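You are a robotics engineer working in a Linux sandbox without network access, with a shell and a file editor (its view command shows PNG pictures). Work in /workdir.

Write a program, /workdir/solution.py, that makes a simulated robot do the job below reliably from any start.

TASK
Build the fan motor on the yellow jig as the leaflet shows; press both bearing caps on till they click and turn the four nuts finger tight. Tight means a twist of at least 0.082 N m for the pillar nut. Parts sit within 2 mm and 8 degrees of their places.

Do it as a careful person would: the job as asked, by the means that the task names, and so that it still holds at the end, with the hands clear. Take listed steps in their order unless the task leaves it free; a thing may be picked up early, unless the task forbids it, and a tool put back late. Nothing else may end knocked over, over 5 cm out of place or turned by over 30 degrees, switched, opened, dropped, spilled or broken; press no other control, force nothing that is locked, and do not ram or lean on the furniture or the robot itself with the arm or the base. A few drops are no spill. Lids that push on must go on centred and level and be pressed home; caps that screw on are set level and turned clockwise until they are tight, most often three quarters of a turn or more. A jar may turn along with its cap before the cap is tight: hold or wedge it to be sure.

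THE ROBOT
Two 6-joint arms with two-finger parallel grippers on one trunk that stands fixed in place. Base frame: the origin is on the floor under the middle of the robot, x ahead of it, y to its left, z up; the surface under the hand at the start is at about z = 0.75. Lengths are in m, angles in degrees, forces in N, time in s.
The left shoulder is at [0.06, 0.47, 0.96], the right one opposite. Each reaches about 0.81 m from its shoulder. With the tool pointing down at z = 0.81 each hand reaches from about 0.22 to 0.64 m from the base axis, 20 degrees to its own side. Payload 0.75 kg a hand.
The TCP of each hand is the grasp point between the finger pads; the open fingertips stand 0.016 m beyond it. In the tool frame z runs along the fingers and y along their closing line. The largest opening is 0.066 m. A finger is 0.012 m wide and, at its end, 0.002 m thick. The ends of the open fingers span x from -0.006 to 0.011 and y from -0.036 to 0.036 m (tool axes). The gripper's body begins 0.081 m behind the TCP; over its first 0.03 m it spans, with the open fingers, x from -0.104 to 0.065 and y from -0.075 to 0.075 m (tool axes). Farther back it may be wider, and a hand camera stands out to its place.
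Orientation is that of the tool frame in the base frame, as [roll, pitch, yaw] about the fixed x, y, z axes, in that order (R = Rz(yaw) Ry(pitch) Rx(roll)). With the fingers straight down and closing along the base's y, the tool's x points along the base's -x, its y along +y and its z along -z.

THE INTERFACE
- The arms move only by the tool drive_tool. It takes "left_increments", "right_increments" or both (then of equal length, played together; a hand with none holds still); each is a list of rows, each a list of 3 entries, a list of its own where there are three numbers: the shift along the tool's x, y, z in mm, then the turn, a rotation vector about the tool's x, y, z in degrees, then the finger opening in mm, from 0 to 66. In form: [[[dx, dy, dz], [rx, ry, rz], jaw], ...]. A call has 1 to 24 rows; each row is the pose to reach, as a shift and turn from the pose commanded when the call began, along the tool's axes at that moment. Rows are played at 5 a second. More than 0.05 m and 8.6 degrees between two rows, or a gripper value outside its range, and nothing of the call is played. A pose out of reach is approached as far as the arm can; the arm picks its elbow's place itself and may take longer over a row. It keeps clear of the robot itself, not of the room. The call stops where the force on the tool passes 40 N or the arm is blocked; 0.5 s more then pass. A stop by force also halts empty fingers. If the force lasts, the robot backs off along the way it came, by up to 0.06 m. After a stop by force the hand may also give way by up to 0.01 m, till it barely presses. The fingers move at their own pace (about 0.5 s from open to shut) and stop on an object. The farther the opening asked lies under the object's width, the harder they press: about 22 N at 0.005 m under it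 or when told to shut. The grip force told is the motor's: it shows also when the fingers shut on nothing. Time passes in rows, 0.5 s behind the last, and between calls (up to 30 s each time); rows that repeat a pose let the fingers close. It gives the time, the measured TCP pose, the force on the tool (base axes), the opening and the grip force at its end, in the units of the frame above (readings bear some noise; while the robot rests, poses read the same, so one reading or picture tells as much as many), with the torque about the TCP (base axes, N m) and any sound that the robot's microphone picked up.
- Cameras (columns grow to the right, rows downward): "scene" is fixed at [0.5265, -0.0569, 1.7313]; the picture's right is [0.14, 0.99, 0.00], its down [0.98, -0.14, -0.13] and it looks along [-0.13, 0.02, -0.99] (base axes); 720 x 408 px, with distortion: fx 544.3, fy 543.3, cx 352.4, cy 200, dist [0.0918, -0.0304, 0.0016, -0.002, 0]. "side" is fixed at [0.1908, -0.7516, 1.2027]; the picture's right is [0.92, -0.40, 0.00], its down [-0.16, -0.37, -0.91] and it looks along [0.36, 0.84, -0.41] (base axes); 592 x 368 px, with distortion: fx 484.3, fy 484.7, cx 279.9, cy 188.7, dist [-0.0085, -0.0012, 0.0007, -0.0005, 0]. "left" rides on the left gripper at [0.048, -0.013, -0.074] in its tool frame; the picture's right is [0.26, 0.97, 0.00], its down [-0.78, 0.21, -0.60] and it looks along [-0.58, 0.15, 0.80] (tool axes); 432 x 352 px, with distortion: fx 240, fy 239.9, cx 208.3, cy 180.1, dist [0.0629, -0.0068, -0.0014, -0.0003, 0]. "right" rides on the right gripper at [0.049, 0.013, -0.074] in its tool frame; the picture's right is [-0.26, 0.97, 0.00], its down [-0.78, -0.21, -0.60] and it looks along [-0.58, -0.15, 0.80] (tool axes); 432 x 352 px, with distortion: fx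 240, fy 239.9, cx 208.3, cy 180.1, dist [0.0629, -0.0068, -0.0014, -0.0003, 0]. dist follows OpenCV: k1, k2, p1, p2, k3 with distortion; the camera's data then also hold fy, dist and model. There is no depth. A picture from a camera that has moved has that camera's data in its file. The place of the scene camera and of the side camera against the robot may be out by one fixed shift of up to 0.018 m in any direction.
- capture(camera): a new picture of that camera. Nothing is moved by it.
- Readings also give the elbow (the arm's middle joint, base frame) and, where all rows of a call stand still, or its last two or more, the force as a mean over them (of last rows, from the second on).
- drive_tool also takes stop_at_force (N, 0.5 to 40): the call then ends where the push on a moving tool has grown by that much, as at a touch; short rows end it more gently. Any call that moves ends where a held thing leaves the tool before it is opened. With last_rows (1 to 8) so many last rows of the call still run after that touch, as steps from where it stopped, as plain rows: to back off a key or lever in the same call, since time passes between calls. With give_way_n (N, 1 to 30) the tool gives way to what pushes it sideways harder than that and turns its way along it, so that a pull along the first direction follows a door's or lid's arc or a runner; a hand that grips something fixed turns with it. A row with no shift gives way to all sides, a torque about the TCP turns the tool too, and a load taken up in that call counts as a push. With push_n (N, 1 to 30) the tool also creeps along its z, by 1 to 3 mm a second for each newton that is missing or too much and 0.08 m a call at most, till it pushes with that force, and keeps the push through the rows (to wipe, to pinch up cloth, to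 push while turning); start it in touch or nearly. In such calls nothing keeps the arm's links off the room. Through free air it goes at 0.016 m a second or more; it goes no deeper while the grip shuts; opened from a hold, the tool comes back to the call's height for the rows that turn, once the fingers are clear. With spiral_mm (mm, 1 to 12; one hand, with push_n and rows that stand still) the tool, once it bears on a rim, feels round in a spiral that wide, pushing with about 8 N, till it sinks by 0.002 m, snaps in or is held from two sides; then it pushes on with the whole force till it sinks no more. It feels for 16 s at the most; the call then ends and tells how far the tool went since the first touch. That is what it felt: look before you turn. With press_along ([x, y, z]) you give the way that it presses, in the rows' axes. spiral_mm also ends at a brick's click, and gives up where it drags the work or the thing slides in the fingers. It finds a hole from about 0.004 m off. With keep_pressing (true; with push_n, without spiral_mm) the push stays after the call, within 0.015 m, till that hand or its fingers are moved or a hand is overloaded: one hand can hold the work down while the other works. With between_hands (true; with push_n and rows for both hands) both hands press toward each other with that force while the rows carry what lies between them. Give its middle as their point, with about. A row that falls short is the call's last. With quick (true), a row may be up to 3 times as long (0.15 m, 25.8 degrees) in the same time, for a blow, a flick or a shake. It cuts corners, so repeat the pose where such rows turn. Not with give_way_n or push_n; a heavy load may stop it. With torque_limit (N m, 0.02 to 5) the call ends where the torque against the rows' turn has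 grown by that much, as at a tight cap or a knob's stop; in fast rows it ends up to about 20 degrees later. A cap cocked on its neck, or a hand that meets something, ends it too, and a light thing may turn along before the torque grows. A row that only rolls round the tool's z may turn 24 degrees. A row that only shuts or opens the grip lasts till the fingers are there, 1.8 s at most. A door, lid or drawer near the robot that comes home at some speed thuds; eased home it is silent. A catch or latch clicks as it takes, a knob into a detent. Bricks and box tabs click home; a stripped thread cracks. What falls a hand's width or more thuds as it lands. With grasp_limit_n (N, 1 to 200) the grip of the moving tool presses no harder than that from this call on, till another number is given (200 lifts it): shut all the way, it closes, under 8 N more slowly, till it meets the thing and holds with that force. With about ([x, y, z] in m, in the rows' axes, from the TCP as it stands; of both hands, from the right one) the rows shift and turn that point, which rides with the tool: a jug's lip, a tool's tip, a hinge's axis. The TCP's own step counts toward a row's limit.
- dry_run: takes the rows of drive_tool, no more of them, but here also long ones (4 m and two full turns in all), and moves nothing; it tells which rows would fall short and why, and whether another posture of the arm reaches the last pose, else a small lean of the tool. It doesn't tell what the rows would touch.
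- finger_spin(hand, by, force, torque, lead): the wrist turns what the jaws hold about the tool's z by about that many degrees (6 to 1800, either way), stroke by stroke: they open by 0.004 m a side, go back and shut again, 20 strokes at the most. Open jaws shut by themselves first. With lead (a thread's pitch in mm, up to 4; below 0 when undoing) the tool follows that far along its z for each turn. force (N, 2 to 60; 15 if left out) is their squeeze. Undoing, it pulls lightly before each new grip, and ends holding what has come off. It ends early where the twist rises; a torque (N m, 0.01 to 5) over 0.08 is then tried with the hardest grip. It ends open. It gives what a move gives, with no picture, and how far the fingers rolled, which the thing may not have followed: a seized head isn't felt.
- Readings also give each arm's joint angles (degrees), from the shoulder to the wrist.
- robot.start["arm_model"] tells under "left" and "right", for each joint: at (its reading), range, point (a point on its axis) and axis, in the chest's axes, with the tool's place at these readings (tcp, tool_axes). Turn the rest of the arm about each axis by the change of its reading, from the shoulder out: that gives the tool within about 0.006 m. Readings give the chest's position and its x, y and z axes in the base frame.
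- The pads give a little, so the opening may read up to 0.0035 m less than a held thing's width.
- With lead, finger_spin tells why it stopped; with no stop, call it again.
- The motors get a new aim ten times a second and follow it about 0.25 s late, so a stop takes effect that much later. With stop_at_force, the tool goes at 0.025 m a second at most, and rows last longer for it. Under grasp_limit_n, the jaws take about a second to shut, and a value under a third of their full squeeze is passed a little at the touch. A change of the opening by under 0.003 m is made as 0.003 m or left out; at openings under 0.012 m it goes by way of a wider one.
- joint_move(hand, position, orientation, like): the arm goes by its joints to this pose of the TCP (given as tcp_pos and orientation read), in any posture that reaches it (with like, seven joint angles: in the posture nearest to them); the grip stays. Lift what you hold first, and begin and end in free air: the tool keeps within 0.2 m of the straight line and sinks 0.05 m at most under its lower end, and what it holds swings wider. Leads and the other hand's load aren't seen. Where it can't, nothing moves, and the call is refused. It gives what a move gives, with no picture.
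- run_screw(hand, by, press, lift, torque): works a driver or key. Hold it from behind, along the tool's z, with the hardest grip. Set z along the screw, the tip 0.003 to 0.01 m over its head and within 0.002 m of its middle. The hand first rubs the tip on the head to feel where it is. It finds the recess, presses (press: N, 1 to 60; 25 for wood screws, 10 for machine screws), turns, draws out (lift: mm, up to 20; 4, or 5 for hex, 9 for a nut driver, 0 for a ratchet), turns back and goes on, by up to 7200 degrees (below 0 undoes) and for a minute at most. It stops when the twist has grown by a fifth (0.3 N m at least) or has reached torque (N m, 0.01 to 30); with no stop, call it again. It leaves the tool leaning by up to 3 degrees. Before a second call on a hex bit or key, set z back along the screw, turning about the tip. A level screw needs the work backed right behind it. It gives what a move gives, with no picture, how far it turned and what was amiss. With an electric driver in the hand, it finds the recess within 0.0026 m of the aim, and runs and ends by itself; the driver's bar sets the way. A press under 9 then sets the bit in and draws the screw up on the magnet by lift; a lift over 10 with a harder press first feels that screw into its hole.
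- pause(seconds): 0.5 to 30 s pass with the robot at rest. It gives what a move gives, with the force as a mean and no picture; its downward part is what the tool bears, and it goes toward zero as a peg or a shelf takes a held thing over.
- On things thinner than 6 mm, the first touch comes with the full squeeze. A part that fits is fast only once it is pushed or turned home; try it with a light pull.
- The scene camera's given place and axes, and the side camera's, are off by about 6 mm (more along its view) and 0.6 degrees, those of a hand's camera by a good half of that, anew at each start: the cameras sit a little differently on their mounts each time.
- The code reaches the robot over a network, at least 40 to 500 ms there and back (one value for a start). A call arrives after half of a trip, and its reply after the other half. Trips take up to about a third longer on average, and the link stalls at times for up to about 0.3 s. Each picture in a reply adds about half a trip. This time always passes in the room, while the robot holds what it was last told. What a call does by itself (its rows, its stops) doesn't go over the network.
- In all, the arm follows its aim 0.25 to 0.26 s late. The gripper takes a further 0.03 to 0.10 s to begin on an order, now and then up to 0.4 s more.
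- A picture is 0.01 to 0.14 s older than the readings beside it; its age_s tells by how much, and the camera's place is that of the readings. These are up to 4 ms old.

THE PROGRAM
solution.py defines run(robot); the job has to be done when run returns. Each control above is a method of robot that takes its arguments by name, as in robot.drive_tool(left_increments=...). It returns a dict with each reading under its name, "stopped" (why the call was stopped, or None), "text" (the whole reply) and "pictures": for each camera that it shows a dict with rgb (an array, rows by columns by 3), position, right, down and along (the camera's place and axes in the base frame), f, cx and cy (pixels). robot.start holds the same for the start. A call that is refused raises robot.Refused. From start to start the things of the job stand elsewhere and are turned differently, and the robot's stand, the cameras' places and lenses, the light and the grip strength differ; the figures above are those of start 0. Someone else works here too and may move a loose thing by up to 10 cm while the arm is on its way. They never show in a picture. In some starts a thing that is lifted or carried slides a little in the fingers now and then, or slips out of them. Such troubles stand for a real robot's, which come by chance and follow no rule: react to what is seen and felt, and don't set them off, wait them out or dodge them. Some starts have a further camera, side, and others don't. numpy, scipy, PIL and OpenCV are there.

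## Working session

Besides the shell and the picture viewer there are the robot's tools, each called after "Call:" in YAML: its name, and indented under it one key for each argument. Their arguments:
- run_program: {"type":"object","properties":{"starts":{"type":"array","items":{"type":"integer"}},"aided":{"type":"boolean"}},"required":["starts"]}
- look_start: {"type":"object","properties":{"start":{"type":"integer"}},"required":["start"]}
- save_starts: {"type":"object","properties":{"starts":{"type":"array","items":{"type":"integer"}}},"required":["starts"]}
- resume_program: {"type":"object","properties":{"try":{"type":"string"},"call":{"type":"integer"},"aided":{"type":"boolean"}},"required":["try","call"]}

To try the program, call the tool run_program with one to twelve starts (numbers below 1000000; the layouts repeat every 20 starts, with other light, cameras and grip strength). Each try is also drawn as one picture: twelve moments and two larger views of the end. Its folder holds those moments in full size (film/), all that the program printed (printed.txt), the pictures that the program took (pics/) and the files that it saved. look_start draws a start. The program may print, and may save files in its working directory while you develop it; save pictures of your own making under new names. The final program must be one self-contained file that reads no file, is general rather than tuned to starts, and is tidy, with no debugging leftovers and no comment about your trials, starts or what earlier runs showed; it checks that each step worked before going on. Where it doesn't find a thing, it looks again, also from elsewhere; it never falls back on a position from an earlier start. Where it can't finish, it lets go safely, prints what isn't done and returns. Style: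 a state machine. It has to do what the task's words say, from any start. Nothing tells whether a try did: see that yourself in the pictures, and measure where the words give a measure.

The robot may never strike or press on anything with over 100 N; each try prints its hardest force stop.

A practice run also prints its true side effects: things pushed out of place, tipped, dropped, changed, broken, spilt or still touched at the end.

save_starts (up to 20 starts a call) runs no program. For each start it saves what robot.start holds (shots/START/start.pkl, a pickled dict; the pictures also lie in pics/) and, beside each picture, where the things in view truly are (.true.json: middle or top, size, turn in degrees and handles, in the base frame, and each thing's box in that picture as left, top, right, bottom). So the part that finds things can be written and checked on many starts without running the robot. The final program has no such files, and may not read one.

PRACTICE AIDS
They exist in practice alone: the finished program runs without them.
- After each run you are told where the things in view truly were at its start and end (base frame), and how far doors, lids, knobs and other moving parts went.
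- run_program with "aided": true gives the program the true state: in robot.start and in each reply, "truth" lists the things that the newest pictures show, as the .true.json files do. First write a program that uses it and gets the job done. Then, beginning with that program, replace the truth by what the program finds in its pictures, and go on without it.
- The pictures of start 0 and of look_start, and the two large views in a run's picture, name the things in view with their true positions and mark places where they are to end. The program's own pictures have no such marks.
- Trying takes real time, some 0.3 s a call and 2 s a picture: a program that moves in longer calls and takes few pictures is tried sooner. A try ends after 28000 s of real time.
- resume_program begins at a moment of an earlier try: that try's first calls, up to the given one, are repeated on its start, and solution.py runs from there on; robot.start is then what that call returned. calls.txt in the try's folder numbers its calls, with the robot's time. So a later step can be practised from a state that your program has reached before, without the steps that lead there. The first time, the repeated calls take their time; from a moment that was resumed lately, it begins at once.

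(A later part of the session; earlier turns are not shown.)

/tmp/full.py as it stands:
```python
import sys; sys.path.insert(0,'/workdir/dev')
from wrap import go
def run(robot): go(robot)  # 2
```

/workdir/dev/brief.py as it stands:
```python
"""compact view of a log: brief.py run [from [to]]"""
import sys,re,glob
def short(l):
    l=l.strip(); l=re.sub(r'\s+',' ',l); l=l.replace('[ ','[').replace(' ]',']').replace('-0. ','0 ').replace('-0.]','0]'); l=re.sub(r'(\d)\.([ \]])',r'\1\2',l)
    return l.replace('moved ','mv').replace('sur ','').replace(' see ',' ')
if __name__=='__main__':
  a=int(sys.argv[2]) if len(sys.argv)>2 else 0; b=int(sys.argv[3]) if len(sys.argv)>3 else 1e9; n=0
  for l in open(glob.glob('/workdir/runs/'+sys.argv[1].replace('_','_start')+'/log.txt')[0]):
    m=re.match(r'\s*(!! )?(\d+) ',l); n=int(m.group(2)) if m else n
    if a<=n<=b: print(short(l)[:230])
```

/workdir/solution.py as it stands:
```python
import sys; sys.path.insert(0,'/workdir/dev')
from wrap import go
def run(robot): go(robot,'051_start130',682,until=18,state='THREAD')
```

```bash
cd /workdir; python3 dev/brief.py 053_130 | grep -v " r 0\.\| l 0\." | cut -c1-150 | head -70
```

```text
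682 t=1106 THREAD 16 nut
683 release at 91.9 low 90.2 [8.1 4.7 1.4]
684 t=1109 RUN_DOWN 16 nut
687 nut height 92.13 17 [0.87 0.24 284.4] jig [519.08 -57.91] -1.8
687 straddle [-0.61 -0.07 20.51]
692 settle r 5 [-0.66 0.63 -0.13]
714 rehearsed r [35 60 99] [-0.03 -0.27 0.32 0.39 -0.12 0.02 0.1 0 0.03 -0.09 -0.24 -0.42]
714 straddle [0.3 -0.32 0.52]
722 nut height 91.32 44 [0.74 0.14 297.79] jig [519.24 -58] -2.0
722 straddle [0.13 0.22 0.1]
730 nut height 90.53 46 [0.79 0.24 295.65] jig [519.03 -57.88] -2.0
730 straddle [0.56 -0.24 1.54]
738 nut height 89.74 47 [0.77 0.23 297.66] jig [519.05 -57.83] -1.8
738 straddle [-0.35 0.25 0.98]
746 nut height 88.95 44 [0.73 0.16 297.04] jig [519.14 -58.02] -2.0
746 straddle [0.27 0.31 1.69]
754 nut height 88.19 44 [0.77 0.18 295.81] jig [519.26 -58.06] -1.9
754 straddle [-0.43 -0.19 1.57]
762 nut height 87.37 52 [0.85 0.35 295.16] jig [519.34 -58.09] -1.9
762 straddle [0.41 -0.74 0.6]
770 nut height 87.32 27 [0.81 0.05 297.69] jig [519.4 -58.04] -1.9
770 t=1372 TIGHTEN 16 nut
770 straddle [-0.18 -0.42 0.18]
781 wrench r [35 60 99] idle 0.03 True [-0.03 0.12 0.2 0.23 0.21 0.26 0.25 0.18 0.25] [11.4 11 11 11 11 11.2 11.2 11.4 11.9]
783 nut height 87.39 55 [0.89 0.31 294.51] jig [519.39 -58.27] -2.0
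783 straddle [0.42 -1.12 0.06]
786 wrench r [35 60 99] idle 0.03 True [0.3] [12.4]
788 nut height 87.37 54 [0.84 0.36 298.05] jig [519.52 -58.17] -2.0
790 t=1396 NEXT 16 nut
>>> step 17 is done: nut
790 t=1396 CHOOSE 17 nut
plan 0.93 right [614.8 -222.34 757] 25 54 25 None
790 t=1396 PICK 17 nut
797 settle r 5 [0.29 0.53 0.13]
800 t=1409 FIT 17 nut
811 settle r 6 [-0.49 0.13 -0.26]
814 sink 8.2 [0.14 0.31 -6.88] F [0 0.3 4.6]
814 t=1427 THREAD 17 nut
815 release at 91.4 low 90.2 [-8.5 -10.6 3.9]
816 t=1432 RUN_DOWN 17 nut
820 nut height 91.95 6 [0.86 0.08 272.53] jig [519.77 -57.87] -1.8
820 straddle [-0.89 -0.22 22.11]
823 settle r 3 [0.71 -0.68 0.37]
845 rehearsed r [30 60 45] [-0.1 -0.2 0.16 0.06 -0.11 0.08 0.02 0.12 -0.02 -0.08 -0.12 -0.13]
845 straddle [0.23 -1.3 -0.06]
853 nut height 91.45 49 [0.8 0.06 291.78] jig [519.77 -57.79] -1.5
853 straddle [-0.58 -0.17 0.58]
861 nut height 90.46 50 [0.76 0.05 291.89] jig [519.61 -57.91] -1.7
861 straddle [-0.85 0.71 1.39]
869 nut height 89.71 52 [0.74 0.05 291.75] jig [519.83 -57.9] -1.8
869 straddle [-0.53 0.26 1.47]
877 nut height 89.0 51 [0.83 0.04 292.71] jig [519.85 -57.74] -1.7
877 straddle [0 0.05 1.64]
885 nut height 88.14 52 [0.77 0.06 291.94] jig [519.97 -57.8] -1.7
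885 straddle [-0.78 0.45 1.21]
893 nut height 87.63 48 [0.8 0.04 292.09] jig [519.81 -57.73] -1.6
893 straddle [-0.9 0.61 0.8]
901 nut height 87.65 20 [0.86 0.14 294.65] jig [519.93 -57.7] -1.7
901 t=1695 TIGHTEN 17 nut
901 straddle [0.76 -0.55 0.65]
912 wrench r [30 60 45] idle 0.03 False [0.03 -0.01 -0.02 0.07 0.16 0.24 0.28 0.27 0.3] [12.4 12 11.4 11 11 11 11.2 11.2 11.3]
914 nut height 87.52 50 [0.75 0.05 294.69] jig [519.74 -57.65] -1.6
914 straddle [-0.42 0.96 0.12]
918 wrench r [30 60 45] idle 0.03 True [0.28 0.25] [11.5 12]
920 nut height 87.55 46 [0.88 0.04 292.44] jig [519.83 -57.68] -1.6
920 straddle [0.28 -1.23 0.11]
924 wrench r [30 60 45] idle 0.03 True [0.29 0.25] [11.3 11.9]
926 nut height 87.5 45 [0.91 0.03 292.37] jig [519.73 -57.89] -1.6
928 t=1725 NEXT 17 nut
>>> step 18 is done: nut
```

```bash
cd /workdir && cp /tmp/full.py solution.py
```

```text
(no output)
```

Call:
run_program:
  starts: [122,126,129,132,133,134,135,136,137,138,139,140]

```text
start 122: the program ran to its end; ended at 1824 s after 1136 calls; force stops 2, the hardest at 45 N; side effects: none; picture: runs/054_start122/film.png
truly, at the start (base frame, m): rear end bell middle [0.475, 0.075, 0.768], turned -90.0 degrees; front end bell middle [0.475, -0.195, 0.769], turned -90.0 degrees; stator middle [0.585, 0.075, 0.778], turned -90.0 degrees; armature middle [0.595, 0.165, 0.825], turned -90.0 degrees; nylon spacer middle [0.595, 0.215, 0.764], turned -90.0 degrees; shaft bush middle [0.455, 0.155, 0.763], turned -90.0 degrees; felt ring middle [0.455, 0.208, 0.762], turned -90.0 degrees; shaft bush middle [0.455, -0.275, 0.763], turned -90.0 degrees; felt ring middle [0.455, -0.328, 0.762], turned -90.0 degrees; fibre washer middle [0.57, -0.175, 0.769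], turned -90.0 degrees; fibre washer middle [0.57, -0.223, 0.769], turned -90.0 degrees; fibre washer middle [0.57, -0.271, 0.769], turned -90.0 degrees; fibre washer middle [0.57, -0.319, 0.769], turned -90.0 degrees; bearing cap middle [0.515, 0.175, 0.764], turned -90.0 degrees; bearing cap middle [0.515, -0.295, 0.764], turned -90.0 degrees; pillar nut middle [0.62, -0.175, 0.769], turned -90.0 degrees
truly, at the end (base frame, m): rear end bell middle [0.526, -0.057, 0.792], turned -86.0 degrees; front end bell middle [0.526, -0.056, 0.833], turned -86.0 degrees; stator middle [0.526, -0.056, 0.812], turned -86.0 degrees; armature middle [0.526, -0.057, 0.833], turned -96.0 degrees; nylon spacer middle [0.526, -0.056, 0.83], turned -77.0 degrees; shaft bush middle [0.526, -0.057, 0.791], turned -76.0 degrees; felt ring middle [0.526, -0.056, 0.792], turned -67.0 degrees; shaft bush middle [0.526, -0.056, 0.847], turned -26.0 degrees; felt ring middle [0.526, -0.056, 0.848], turned -12.0 degrees; fibre washer middle [0.505, -0.08, 0.843], turned -66.0 degrees; fibre washer middle [0.502, -0.035, 0.843], turned -110.0 degrees; fibre washer middle [0.549, -0.077, 0.843], turned -16.0 degrees; fibre washer middle [0.547, -0.032, 0.843], turned -25.0 degrees; bearing cap middle [0.526, -0.057, 0.793], turned -60.0 degrees; bearing cap middle [0.526, -0.056, 0.85], turned -25.0 degrees; pillar nut middle [0.623, -0.172, 0.769], turned -90.0 degrees
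pick, step 16: the nut is turned otherwise than it seemed
pick, step 17: the nut is turned otherwise than it seemed
run_down, step 17: the nut is not seen on its rod
run_down, step 17: the nut is not seen on its rod
check, step 17: the nut is not seen on its rod
fit, step 17: the nut does not go on
fit, step 17: the nut does not go on
fit, step 17: the right arm stopped short: stopped in row 6 (right hand): the force on the tool passed its limit at 45 N (the readings are from after the stop); the commanded pose is now the measured one
fit, step 17: the right arm stopped short: stopped in row 6 (right hand): the force on the tool passed its limit at 45 N (the readings are from after the stop); the commanded pose is now the measured one
not done: nut, nut, nut
END 1136 1823.9 done 16

start 126: the program ran to its end; ended at 2456 s after 1238 calls; force stops 0; side effects: none; picture: runs/054_start126/film.png
truly, at the start (base frame, m): rear end bell middle [0.475, 0.075, 0.768], turned -90.0 degrees; front end bell middle [0.475, -0.195, 0.769], turned -90.0 degrees; stator middle [0.585, 0.075, 0.778], turned -90.0 degrees; armature middle [0.595, 0.165, 0.825], turned -90.0 degrees; nylon spacer middle [0.595, 0.215, 0.764], turned -90.0 degrees; shaft bush middle [0.455, 0.155, 0.763], turned -90.0 degrees; felt ring middle [0.455, 0.208, 0.762], turned -90.0 degrees; shaft bush middle [0.455, -0.275, 0.763], turned -90.0 degrees; felt ring middle [0.455, -0.328, 0.762], turned -90.0 degrees; fibre washer middle [0.57, -0.175, 0.769], turned -90.0 degrees; fibre washer middle [0.57, -0.223, 0.769], turned -90.0 degrees; fibre washer middle [0.57, -0.271, 0.769], turned -90.0 degrees; fibre washer middle [0.57, -0.319, 0.769], turned -90.0 degrees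; bearing cap middle [0.515, 0.175, 0.764], turned -90.0 degrees; bearing cap middle [0.515, -0.295, 0.764], turned -90.0 degrees; pillar nut middle [0.62, -0.175, 0.769], turned -90.0 degrees
truly, at the end (base frame, m): rear end bell middle [0.522, -0.058, 0.792], turned -89.0 degrees; front end bell middle [0.522, -0.058, 0.833], turned -89.0 degrees; stator middle [0.522, -0.058, 0.812], turned -88.0 degrees; armature middle [0.523, -0.058, 0.833], turned -119.0 degrees; nylon spacer middle [0.523, -0.058, 0.83], turned -141.0 degrees; shaft bush middle [0.523, -0.058, 0.791], turned -55.0 degrees; felt ring middle [0.523, -0.058, 0.792], turned -60.0 degrees; shaft bush middle [0.523, -0.058, 0.847], turned -27.0 degrees; felt ring middle [0.523, -0.057, 0.848], turned -31.0 degrees; fibre washer middle [0.5, -0.081, 0.843], turned -75.0 degrees; fibre washer middle [0.544, -0.08, 0.843], turned -35.0 degrees; bearing cap middle [0.522, -0.058, 0.793], turned -62.0 degrees; bearing cap middle [0.522, -0.058, 0.849], turned -33.0 degrees; pillar nut middle [0.499, -0.037, 0.854], turned -104.0 degrees; pillar nut middle [0.517, -0.036, 0.848], turned -77.0 degrees; pillar nut middle [0.545, -0.081, 0.854], turned -27.0 degrees
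a spacer has been moved
pick, step 7: the spacer is not where it was
run_down, step 18: the nut is not seen on its rod
check, step 18: the nut is not seen on its rod
find, step 19: no nut is to be seen
find, step 19: no nut is to be seen
not done: nut
END 1238 2455.8 done 18

start 129: the program ran to its end; ended at 2604 s after 1265 calls; force stops 0; side effects: none; picture: runs/054_start129/film.png
truly, at the start (base frame, m): rear end bell middle [0.475, 0.075, 0.768], turned -90.0 degrees; front end bell middle [0.475, -0.195, 0.769], turned -90.0 degrees; stator middle [0.585, 0.075, 0.778], turned -90.0 degrees; armature middle [0.595, 0.165, 0.825], turned -90.0 degrees; nylon spacer middle [0.595, 0.215, 0.764], turned -90.0 degrees; shaft bush middle [0.455, 0.155, 0.763], turned -90.0 degrees; felt ring middle [0.455, 0.208, 0.762], turned -90.0 degrees; shaft bush middle [0.455, -0.275, 0.763], turned -90.0 degrees; felt ring middle [0.455, -0.328, 0.762], turned -90.0 degrees; fibre washer middle [0.57, -0.175, 0.769], turned -90.0 degrees; fibre washer middle [0.57, -0.223, 0.769], turned -90.0 degrees; fibre washer middle [0.57, -0.271, 0.769], turned -90.0 degrees; fibre washer middle [0.57, -0.319, 0.769], turned -90.0 degrees; bearing cap middle [0.515, 0.175, 0.764], turned -90.0 degrees; bearing cap middle [0.515, -0.295, 0.764], turned -90.0 degrees; pillar nut middle [0.62, -0.175, 0.769], turned -90.0 degrees
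truly, at the end (base frame, m): rear end bell middle [0.522, -0.058, 0.792], turned -89.0 degrees; front end bell middle [0.522, -0.058, 0.833], turned -90.0 degrees; stator middle [0.522, -0.058, 0.812], turned -90.0 degrees; armature middle [0.522, -0.058, 0.833], turned -69.0 degrees; nylon spacer middle [0.523, -0.059, 0.83], turned -59.0 degrees; shaft bush middle [0.522, -0.058, 0.791], turned -71.0 degrees; felt ring middle [0.522, -0.058, 0.792], turned -64.0 degrees; shaft bush middle [0.523, -0.058, 0.847], turned -25.0 degrees; felt ring middle [0.522, -0.058, 0.848], turned -30.0 degrees; fibre washer middle [0.5, -0.081, 0.843], turned -81.0 degrees; fibre washer middle [0.5, -0.037, 0.843], turned -106.0 degrees; fibre washer middle [0.544, -0.081, 0.843], turned -61.0 degrees; fibre washer middle [0.544, -0.037, 0.843], turned -19.0 degrees; bearing cap middle [0.522, -0.058, 0.793], turned -68.0 degrees; bearing cap middle [0.522, -0.058, 0.848], turned -37.0 degrees; pillar nut middle [0.5, -0.082, 0.854], turned -26.0 degrees
pick, step 1: the left arm stopped short: stopped in row 6 (left hand): the held thing left the tool; the commanded pose is now the measured one
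not done: nothing
END 1265 2603.8 done 19

start 132: the program ran to its end; ended at 2197 s after 1132 calls; force stops 0; side effects: none; picture: runs/054_start132/film.png
truly, at the start (base frame, m): rear end bell middle [0.475, 0.075, 0.768], turned -90.0 degrees; front end bell middle [0.475, -0.195, 0.769], turned -90.0 degrees; stator middle [0.585, 0.075, 0.778], turned -90.0 degrees; armature middle [0.595, 0.165, 0.825], turned -90.0 degrees; nylon spacer middle [0.595, 0.215, 0.764], turned -90.0 degrees; shaft bush middle [0.455, 0.155, 0.763], turned -90.0 degrees; felt ring middle [0.455, 0.208, 0.762], turned -90.0 degrees; shaft bush middle [0.455, -0.275, 0.763], turned -90.0 degrees; felt ring middle [0.455, -0.328, 0.762], turned -90.0 degrees; fibre washer middle [0.57, -0.175, 0.769], turned -90.0 degrees; fibre washer middle [0.57, -0.223, 0.769], turned -90.0 degrees; fibre washer middle [0.57, -0.271, 0.769], turned -90.0 degrees; fibre washer middle [0.57, -0.319, 0.769], turned -90.0 degrees; bearing cap middle [0.515, 0.175, 0.764], turned -90.0 degrees; bearing cap middle [0.515, -0.295, 0.764], turned -90.0 degrees; pillar nut middle [0.62, -0.175, 0.769], turned -90.0 degrees
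truly, at the end (base frame, m): rear end bell middle [0.52, -0.061, 0.792], turned -91.0 degrees; front end bell middle [0.52, -0.061, 0.833], turned -91.0 degrees; stator middle [0.521, -0.06, 0.812], turned -91.0 degrees; armature middle [0.52, -0.061, 0.833], turned -157.0 degrees; nylon spacer middle [0.521, -0.061, 0.83], turned -79.0 degrees; shaft bush middle [0.521, -0.061, 0.791], turned -137.0 degrees; felt ring middle [0.52, -0.061, 0.792], turned -63.0 degrees; shaft bush middle [0.52, -0.061, 0.847], turned -123.0 degrees; felt ring middle [0.52, -0.061, 0.848], turned -118.0 degrees; fibre washer middle [0.498, -0.083, 0.843], turned -72.0 degrees; fibre washer middle [0.498, -0.038, 0.843], turned -114.0 degrees; fibre washer middle [0.542, -0.083, 0.843], turned -48.0 degrees; fibre washer middle [0.543, -0.039, 0.843], turned -93.0 degrees; bearing cap middle [0.52, -0.061, 0.793], turned -65.0 degrees; bearing cap middle [0.52, -0.061, 0.848], turned -107.0 degrees; pillar nut middle [0.497, -0.083, 0.854], turned -23.0 degrees
pick, step 3: the felt is not where it was
pick, step 17: the nut is turned otherwise than it seemed
not done: nothing
END 1132 2197.0 done 19

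start 133: the program ran to its end; ended at 930 s after 650 calls; force stops 4, the hardest at 51 N; side effects: none; picture: runs/054_start133/film.png
truly, at the start (base frame, m): rear end bell middle [0.475, 0.075, 0.768], turned -90.0 degrees; front end bell middle [0.475, -0.195, 0.769], turned -90.0 degrees; stator middle [0.585, 0.075, 0.778], turned -90.0 degrees; armature middle [0.595, 0.165, 0.825], turned -90.0 degrees; nylon spacer middle [0.595, 0.215, 0.764], turned -90.0 degrees; shaft bush middle [0.455, 0.155, 0.763], turned -90.0 degrees; felt ring middle [0.455, 0.208, 0.762], turned -90.0 degrees; shaft bush middle [0.455, -0.275, 0.763], turned -90.0 degrees; felt ring middle [0.455, -0.328, 0.762], turned -90.0 degrees; fibre washer middle [0.57, -0.175, 0.769], turned -90.0 degrees; fibre washer middle [0.57, -0.223, 0.769], turned -90.0 degrees; fibre washer middle [0.57, -0.271, 0.769], turned -90.0 degrees; fibre washer middle [0.57, -0.319, 0.769], turned -90.0 degrees; bearing cap middle [0.515, 0.175, 0.764], turned -90.0 degrees; bearing cap middle [0.515, -0.295, 0.764], turned -90.0 degrees; pillar nut middle [0.62, -0.175, 0.769], turned -90.0 degrees
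truly, at the end (base frame, m): rear end bell middle [0.54, -0.05, 0.792], turned -122.0 degrees; front end bell middle [0.477, -0.196, 0.769], turned -90.0 degrees; stator middle [0.587, 0.074, 0.778], turned -90.0 degrees; armature middle [0.597, 0.164, 0.825], turned -90.0 degrees; nylon spacer middle [0.597, 0.214, 0.764], turned -90.0 degrees; shaft bush middle [0.54, -0.05, 0.791], turned -166.0 degrees; felt ring middle [0.547, -0.051, 0.796], turned -22.0 degrees; shaft bush middle [0.457, -0.276, 0.763], turned -90.0 degrees; felt ring middle [0.567, -0.147, 0.762], turned -102.0 degrees; fibre washer middle [0.572, -0.176, 0.769], turned -90.0 degrees; fibre washer middle [0.572, -0.224, 0.769], turned -90.0 degrees; fibre washer middle [0.572, -0.272, 0.769], turned -90.0 degrees; fibre washer middle [0.572, -0.32, 0.769], turned -90.0 degrees; bearing cap middle [0.517, 0.174, 0.764], turned -90.0 degrees; bearing cap middle [0.517, -0.296, 0.764], turned -90.0 degrees; pillar nut middle [0.622, -0.176, 0.769], turned -90.0 degrees
fit, step 2: the bush does not go on
fit, step 2: the bush does not go on
pick, step 3: the felt has left the fingers
pick, step 3: the fingers do not get down to the felt
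fit, step 3: the felt has left the fingers
check, step 3: the felt is not seen in its place
pick, step 3: the felt is not where it was
fit, step 3: the left arm stopped short: stopped in row 22 (left hand): the held thing left the tool; the commanded pose is now the measured one
check, step 3: the felt is not seen in its place
a felt has been moved
pick, step 3: the felt is not where it was
not done: felt, cap, stator, armature, spacer, front bell, bush, felt, cap, washer, washer, washer, washer, nut, nut, nut, nut
END 650 929.7 done 2

start 134: the program ran to its end; ended at 2440 s after 1229 calls; force stops 0; side effects: none; picture: runs/054_start134/film.png
truly, at the start (base frame, m): rear end bell middle [0.475, 0.075, 0.768], turned -90.0 degrees; front end bell middle [0.475, -0.195, 0.769], turned -90.0 degrees; stator middle [0.585, 0.075, 0.778], turned -90.0 degrees; armature middle [0.595, 0.165, 0.825], turned -90.0 degrees; nylon spacer middle [0.595, 0.215, 0.764], turned -90.0 degrees; shaft bush middle [0.455, 0.155, 0.763], turned -90.0 degrees; felt ring middle [0.455, 0.208, 0.762], turned -90.0 degrees; shaft bush middle [0.455, -0.275, 0.763], turned -90.0 degrees; felt ring middle [0.455, -0.328, 0.762], turned -90.0 degrees; fibre washer middle [0.57, -0.175, 0.769], turned -90.0 degrees; fibre washer middle [0.57, -0.223, 0.769], turned -90.0 degrees; fibre washer middle [0.57, -0.271, 0.769], turned -90.0 degrees; fibre washer middle [0.57, -0.319, 0.769], turned -90.0 degrees; bearing cap middle [0.515, 0.175, 0.764], turned -90.0 degrees; bearing cap middle [0.515, -0.295, 0.764], turned -90.0 degrees; pillar nut middle [0.62, -0.175, 0.769], turned -90.0 degrees
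truly, at the end (base frame, m): rear end bell middle [0.521, -0.06, 0.792], turned -91.0 degrees; front end bell middle [0.521, -0.06, 0.833], turned -91.0 degrees; stator middle [0.521, -0.059, 0.812], turned -91.0 degrees; armature middle [0.521, -0.06, 0.833], turned -119.0 degrees; nylon spacer middle [0.521, -0.06, 0.83], turned -74.0 degrees; shaft bush middle [0.521, -0.06, 0.791], turned -86.0 degrees; felt ring middle [0.521, -0.06, 0.792], turned -67.0 degrees; shaft bush middle [0.522, -0.06, 0.847], turned -51.0 degrees; felt ring middle [0.522, -0.06, 0.848], turned -117.0 degrees; fibre washer middle [0.498, -0.082, 0.843], turned -67.0 degrees; fibre washer middle [0.499, -0.038, 0.843], turned -112.0 degrees; fibre washer middle [0.543, -0.038, 0.843], turned -93.0 degrees; bearing cap middle [0.521, -0.06, 0.793], turned -136.0 degrees; bearing cap middle [0.521, -0.06, 0.849], turned -105.0 degrees; pillar nut middle [0.498, -0.082, 0.854], turned -18.0 degrees; pillar nut middle [0.498, -0.037, 0.854], turned -103.0 degrees
a bush has been moved
pick, step 9: the bush is not where it was
pick, step 17: the nut is turned otherwise than it seemed
not done: nothing
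END 1229 2439.8 done 19

start 135: the program ran to its end; ended at 2312 s after 1142 calls; force stops 0; side effects: none; picture: runs/054_start135/film.png
truly, at the start (base frame, m): rear end bell middle [0.475, 0.075, 0.768], turned -90.0 degrees; front end bell middle [0.475, -0.195, 0.769], turned -90.0 degrees; stator middle [0.585, 0.075, 0.778], turned -90.0 degrees; armature middle [0.595, 0.165, 0.825], turned -90.0 degrees; nylon spacer middle [0.595, 0.215, 0.764], turned -90.0 degrees; shaft bush middle [0.455, 0.155, 0.763], turned -90.0 degrees; felt ring middle [0.455, 0.208, 0.762], turned -90.0 degrees; shaft bush middle [0.455, -0.275, 0.763], turned -90.0 degrees; felt ring middle [0.455, -0.328, 0.762], turned -90.0 degrees; fibre washer middle [0.57, -0.175, 0.769], turned -90.0 degrees; fibre washer middle [0.57, -0.223, 0.769], turned -90.0 degrees; fibre washer middle [0.57, -0.271, 0.769], turned -90.0 degrees; fibre washer middle [0.57, -0.319, 0.769], turned -90.0 degrees; bearing cap middle [0.515, 0.175, 0.764], turned -90.0 degrees; bearing cap middle [0.515, -0.295, 0.764], turned -90.0 degrees; pillar nut middle [0.62, -0.175, 0.769], turned -90.0 degrees
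truly, at the end (base frame, m): rear end bell middle [0.52, -0.059, 0.792], turned -91.0 degrees; front end bell middle [0.52, -0.059, 0.833], turned -91.0 degrees; stator middle [0.52, -0.059, 0.812], turned -91.0 degrees; armature middle [0.52, -0.059, 0.833], turned -122.0 degrees; nylon spacer middle [0.521, -0.058, 0.83], turned -78.0 degrees; shaft bush middle [0.521, -0.059, 0.791], turned -132.0 degrees; felt ring middle [0.52, -0.059, 0.792], turned -61.0 degrees; shaft bush middle [0.52, -0.058, 0.847], turned -117.0 degrees; felt ring middle [0.52, -0.058, 0.848], turned -120.0 degrees; fibre washer middle [0.498, -0.081, 0.843], turned -74.0 degrees; fibre washer middle [0.543, -0.082, 0.843], turned -41.0 degrees; fibre washer middle [0.542, -0.037, 0.843], turned -100.0 degrees; bearing cap middle [0.52, -0.059, 0.793], turned -137.0 degrees; bearing cap middle [0.52, -0.059, 0.849], turned -127.0 degrees; pillar nut middle [0.498, -0.082, 0.854], turned -67.0 degrees; pillar nut middle [0.498, -0.037, 0.854], turned -156.0 degrees
pick, step 16: the nut is turned otherwise than it seemed
pick, step 17: the nut is turned otherwise than it seemed
not done: nothing
END 1142 2312.0 done 19

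start 136: the program ran to its end; ended at 2468 s after 1224 calls; force stops 0; side effects: none; picture: runs/054_start136/film.png
truly, at the start (base frame, m): rear end bell middle [0.475, 0.075, 0.768], turned -90.0 degrees; front end bell middle [0.475, -0.195, 0.769], turned -90.0 degrees; stator middle [0.585, 0.075, 0.778], turned -90.0 degrees; armature middle [0.595, 0.165, 0.825], turned -90.0 degrees; nylon spacer middle [0.595, 0.215, 0.764], turned -90.0 degrees; shaft bush middle [0.455, 0.155, 0.763], turned -90.0 degrees; felt ring middle [0.455, 0.208, 0.762], turned -90.0 degrees; shaft bush middle [0.455, -0.275, 0.763], turned -90.0 degrees; felt ring middle [0.455, -0.328, 0.762], turned -90.0 degrees; fibre washer middle [0.57, -0.175, 0.769], turned -90.0 degrees; fibre washer middle [0.57, -0.223, 0.769], turned -90.0 degrees; fibre washer middle [0.57, -0.271, 0.769], turned -90.0 degrees; fibre washer middle [0.57, -0.319, 0.769], turned -90.0 degrees; bearing cap middle [0.515, 0.175, 0.764], turned -90.0 degrees; bearing cap middle [0.515, -0.295, 0.764], turned -90.0 degrees; pillar nut middle [0.62, -0.175, 0.769], turned -90.0 degrees
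truly, at the end (base frame, m): rear end bell middle [0.521, -0.058, 0.792], turned -91.0 degrees; front end bell middle [0.521, -0.059, 0.833], turned -91.0 degrees; stator middle [0.522, -0.058, 0.812], turned -91.0 degrees; armature middle [0.521, -0.058, 0.833], turned -144.0 degrees; nylon spacer middle [0.521, -0.058, 0.83], turned -81.0 degrees; shaft bush middle [0.521, -0.058, 0.791], turned -81.0 degrees; felt ring middle [0.521, -0.058, 0.792], turned -71.0 degrees; shaft bush middle [0.521, -0.059, 0.847], turned -32.0 degrees; felt ring middle [0.521, -0.059, 0.848], turned -32.0 degrees; fibre washer middle [0.499, -0.081, 0.843], turned -67.0 degrees; fibre washer middle [0.5, -0.037, 0.843], turned -111.0 degrees; fibre washer middle [0.544, -0.081, 0.843], turned -44.0 degrees; fibre washer middle [0.544, -0.037, 0.843], turned -125.0 degrees; bearing cap middle [0.521, -0.058, 0.793], turned -69.0 degrees; bearing cap middle [0.521, -0.059, 0.848], turned -106.0 degrees; pillar nut middle [0.499, -0.082, 0.854], turned -87.0 degrees
pick, step 17: the nut is turned otherwise than it seemed
not done: nothing
END 1224 2468.1 done 19

start 137: the program ran to its end; ended at 2249 s after 1166 calls; force stops 0; side effects: none; picture: runs/054_start137/film.png
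truly, at the start (base frame, m): rear end bell middle [0.475, 0.075, 0.768], turned -90.0 degrees; front end bell middle [0.475, -0.195, 0.769], turned -90.0 degrees; stator middle [0.585, 0.075, 0.778], turned -90.0 degrees; armature middle [0.595, 0.165, 0.825], turned -90.0 degrees; nylon spacer middle [0.595, 0.215, 0.764], turned -90.0 degrees; shaft bush middle [0.455, 0.155, 0.763], turned -90.0 degrees; felt ring middle [0.455, 0.208, 0.762], turned -90.0 degrees; shaft bush middle [0.455, -0.275, 0.763], turned -90.0 degrees; felt ring middle [0.455, -0.328, 0.762], turned -90.0 degrees; fibre washer middle [0.57, -0.175, 0.769], turned -90.0 degrees; fibre washer middle [0.57, -0.223, 0.769], turned -90.0 degrees; fibre washer middle [0.57, -0.271, 0.769], turned -90.0 degrees; fibre washer middle [0.57, -0.319, 0.769], turned -90.0 degrees; bearing cap middle [0.515, 0.175, 0.764], turned -90.0 degrees; bearing cap middle [0.515, -0.295, 0.764], turned -90.0 degrees; pillar nut middle [0.62, -0.175, 0.769], turned -90.0 degrees
truly, at the end (base frame, m): rear end bell middle [0.523, -0.059, 0.792], turned -90.0 degrees; front end bell middle [0.523, -0.059, 0.833], turned -90.0 degrees; stator middle [0.523, -0.059, 0.812], turned -90.0 degrees; armature middle [0.524, -0.059, 0.833], turned -118.0 degrees; nylon spacer middle [0.524, -0.059, 0.83], turned -80.0 degrees; shaft bush middle [0.523, -0.059, 0.791], turned -71.0 degrees; felt ring middle [0.523, -0.059, 0.792], turned -60.0 degrees; shaft bush middle [0.524, -0.059, 0.847], turned -120.0 degrees; felt ring middle [0.524, -0.06, 0.848], turned -28.0 degrees; fibre washer middle [0.501, -0.082, 0.843], turned -79.0 degrees; fibre washer middle [0.5, -0.038, 0.843], turned -109.0 degrees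; fibre washer middle [0.545, -0.081, 0.843], turned -37.0 degrees; fibre washer middle [0.544, -0.037, 0.843], turned -24.0 degrees; bearing cap middle [0.523, -0.059, 0.793], turned -67.0 degrees; bearing cap middle [0.523, -0.059, 0.85], turned -34.0 degrees; pillar nut middle [0.5, -0.082, 0.854], turned -82.0 degrees
pick, step 16: the nut is turned otherwise than it seemed
pick, step 17: the nut is turned otherwise than it seemed
pick, step 18: the nut is turned otherwise than it seemed
not done: nothing
END 1166 2249.1 done 19

start 138: the program ran to its end; ended at 2277 s after 1196 calls; force stops 0; side effects: none; picture: runs/054_start138/film.png
truly, at the start (base frame, m): rear end bell middle [0.475, 0.075, 0.768], turned -90.0 degrees; front end bell middle [0.475, -0.195, 0.769], turned -90.0 degrees; stator middle [0.585, 0.075, 0.778], turned -90.0 degrees; armature middle [0.595, 0.165, 0.825], turned -90.0 degrees; nylon spacer middle [0.595, 0.215, 0.764], turned -90.0 degrees; shaft bush middle [0.455, 0.155, 0.763], turned -90.0 degrees; felt ring middle [0.455, 0.208, 0.762], turned -90.0 degrees; shaft bush middle [0.455, -0.275, 0.763], turned -90.0 degrees; felt ring middle [0.455, -0.328, 0.762], turned -90.0 degrees; fibre washer middle [0.57, -0.175, 0.769], turned -90.0 degrees; fibre washer middle [0.57, -0.223, 0.769], turned -90.0 degrees; fibre washer middle [0.57, -0.271, 0.769], turned -90.0 degrees; fibre washer middle [0.57, -0.319, 0.769], turned -90.0 degrees; bearing cap middle [0.515, 0.175, 0.764], turned -90.0 degrees; bearing cap middle [0.515, -0.295, 0.764], turned -90.0 degrees; pillar nut middle [0.62, -0.175, 0.769], turned -90.0 degrees
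truly, at the end (base frame, m): rear end bell middle [0.521, -0.058, 0.792], turned -88.0 degrees; front end bell middle [0.521, -0.058, 0.833], turned -89.0 degrees; stator middle [0.521, -0.058, 0.812], turned -89.0 degrees; armature middle [0.521, -0.058, 0.833], turned -144.0 degrees; nylon spacer middle [0.521, -0.057, 0.83], turned -57.0 degrees; shaft bush middle [0.521, -0.058, 0.791], turned -133.0 degrees; felt ring middle [0.521, -0.057, 0.792], turned -70.0 degrees; shaft bush middle [0.521, -0.058, 0.847], turned -100.0 degrees; felt ring middle [0.521, -0.058, 0.848], turned -104.0 degrees; fibre washer middle [0.5, -0.081, 0.843], turned -76.0 degrees; fibre washer middle [0.498, -0.036, 0.843], turned -91.0 degrees; fibre washer middle [0.544, -0.08, 0.843], turned -47.0 degrees; fibre washer middle [0.542, -0.035, 0.843], turned -92.0 degrees; bearing cap middle [0.521, -0.058, 0.793], turned -131.0 degrees; bearing cap middle [0.521, -0.058, 0.848], turned -106.0 degrees; pillar nut middle [0.499, -0.081, 0.854], turned -88.0 degrees
pick, step 16: the nut is turned otherwise than it seemed
pick, step 17: the nut is turned otherwise than it seemed
pick, step 18: the nut is turned otherwise than it seemed
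not done: nothing
END 1196 2276.9 done 19

start 139: the program ran to its end; ended at 2128 s after 1102 calls; force stops 0; side effects: none; picture: runs/054_start139/film.png
truly, at the start (base frame, m): rear end bell middle [0.475, 0.075, 0.768], turned -90.0 degrees; front end bell middle [0.475, -0.195, 0.769], turned -90.0 degrees; stator middle [0.585, 0.075, 0.778], turned -90.0 degrees; armature middle [0.595, 0.165, 0.825], turned -90.0 degrees; nylon spacer middle [0.595, 0.215, 0.764], turned -90.0 degrees; shaft bush middle [0.455, 0.155, 0.763], turned -90.0 degrees; felt ring middle [0.455, 0.208, 0.762], turned -90.0 degrees; shaft bush middle [0.455, -0.275, 0.763], turned -90.0 degrees; felt ring middle [0.455, -0.328, 0.762], turned -90.0 degrees; fibre washer middle [0.57, -0.175, 0.769], turned -90.0 degrees; fibre washer middle [0.57, -0.223, 0.769], turned -90.0 degrees; fibre washer middle [0.57, -0.271, 0.769], turned -90.0 degrees; fibre washer middle [0.57, -0.319, 0.769], turned -90.0 degrees; bearing cap middle [0.515, 0.175, 0.764], turned -90.0 degrees; bearing cap middle [0.515, -0.295, 0.764], turned -90.0 degrees; pillar nut middle [0.62, -0.175, 0.769], turned -90.0 degrees
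truly, at the end (base frame, m): rear end bell middle [0.521, -0.059, 0.792], turned -90.0 degrees; front end bell middle [0.522, -0.059, 0.833], turned -90.0 degrees; stator middle [0.522, -0.059, 0.812], turned -90.0 degrees; armature middle [0.522, -0.059, 0.833], turned -99.0 degrees; shaft bush middle [0.522, -0.059, 0.791], turned -73.0 degrees; felt ring middle [0.522, -0.058, 0.792], turned -60.0 degrees; shaft bush middle [0.522, -0.059, 0.847], turned -45.0 degrees; felt ring middle [0.522, -0.058, 0.848], turned -30.0 degrees; fibre washer middle [0.499, -0.081, 0.843], turned -80.0 degrees; fibre washer middle [0.499, -0.037, 0.843], turned -105.0 degrees; fibre washer middle [0.544, -0.081, 0.843], turned -40.0 degrees; fibre washer middle [0.544, -0.037, 0.843], turned -35.0 degrees; bearing cap middle [0.521, -0.059, 0.793], turned -64.0 degrees; bearing cap middle [0.522, -0.059, 0.848], turned -34.0 degrees; pillar nut middle [0.499, -0.082, 0.854], turned -25.0 degrees; pillar nut middle [0.499, -0.037, 0.854], turned -106.0 degrees
not done: nothing
END 1102 2127.5 done 19

start 140: the program ran to its end; ended at 2369 s after 1179 calls; force stops 0; side effects: none; picture: runs/054_start140/film.png
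truly, at the start (base frame, m): rear end bell middle [0.475, 0.075, 0.768], turned -90.0 degrees; front end bell middle [0.475, -0.195, 0.769], turned -90.0 degrees; stator middle [0.585, 0.075, 0.778], turned -90.0 degrees; armature middle [0.595, 0.165, 0.825], turned -90.0 degrees; nylon spacer middle [0.595, 0.215, 0.764], turned -90.0 degrees; shaft bush middle [0.455, 0.155, 0.763], turned -90.0 degrees; felt ring middle [0.455, 0.208, 0.762], turned -90.0 degrees; shaft bush middle [0.455, -0.275, 0.763], turned -90.0 degrees; felt ring middle [0.455, -0.328, 0.762], turned -90.0 degrees; fibre washer middle [0.57, -0.175, 0.769], turned -90.0 degrees; fibre washer middle [0.57, -0.223, 0.769], turned -90.0 degrees; fibre washer middle [0.57, -0.271, 0.769], turned -90.0 degrees; fibre washer middle [0.57, -0.319, 0.769], turned -90.0 degrees; bearing cap middle [0.515, 0.175, 0.764], turned -90.0 degrees; bearing cap middle [0.515, -0.295, 0.764], turned -90.0 degrees; pillar nut middle [0.62, -0.175, 0.769], turned -90.0 degrees
truly, at the end (base frame, m): rear end bell middle [0.521, -0.059, 0.792], turned -90.0 degrees; front end bell middle [0.522, -0.06, 0.833], turned -90.0 degrees; stator middle [0.522, -0.059, 0.812], turned -91.0 degrees; armature middle [0.522, -0.059, 0.833], turned -155.0 degrees; nylon spacer middle [0.522, -0.059, 0.83], turned -76.0 degrees; shaft bush middle [0.522, -0.06, 0.791], turned -139.0 degrees; felt ring middle [0.521, -0.06, 0.792], turned -147.0 degrees; shaft bush middle [0.522, -0.06, 0.847], turned -30.0 degrees; felt ring middle [0.522, -0.06, 0.848], turned -25.0 degrees; fibre washer middle [0.499, -0.082, 0.843], turned -69.0 degrees; fibre washer middle [0.5, -0.037, 0.843], turned -105.0 degrees; fibre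 washer middle [0.544, -0.082, 0.843], turned -30.0 degrees; fibre washer middle [0.543, -0.037, 0.843], turned -91.0 degrees; bearing cap middle [0.521, -0.059, 0.793], turned -64.0 degrees; bearing cap middle [0.522, -0.06, 0.849], turned -38.0 degrees; pillar nut middle [0.499, -0.082, 0.854], turned -76.0 degrees
pick, step 17: the nut is turned otherwise than it seemed
not done: nothing
END 1179 2369.4 done 19
```

```bash
cd /workdir; ls; wc -l src/*.py; cat solution.py; ls runs | tail -15
```

```text
build.py
dev
mont.py
pics
runs
see
shots
solution.py
src
start0
v
   56 src/a_geo.py
  397 src/b_vis.py
  347 src/c_arm.py
   58 src/d_parts.py
  134 src/e_plan.py
  234 src/f_map.py
  702 src/g_job.py
 1928 total
import sys; sys.path.insert(0,'/workdir/dev')
from wrap import go
def run(robot): go(robot)  # 2
051_start131
052_start130
053_start130
054_start122
054_start126
054_start129
054_start132
054_start133
054_start134
054_start135
054_start136
054_start137
054_start138
054_start139
054_start140
```

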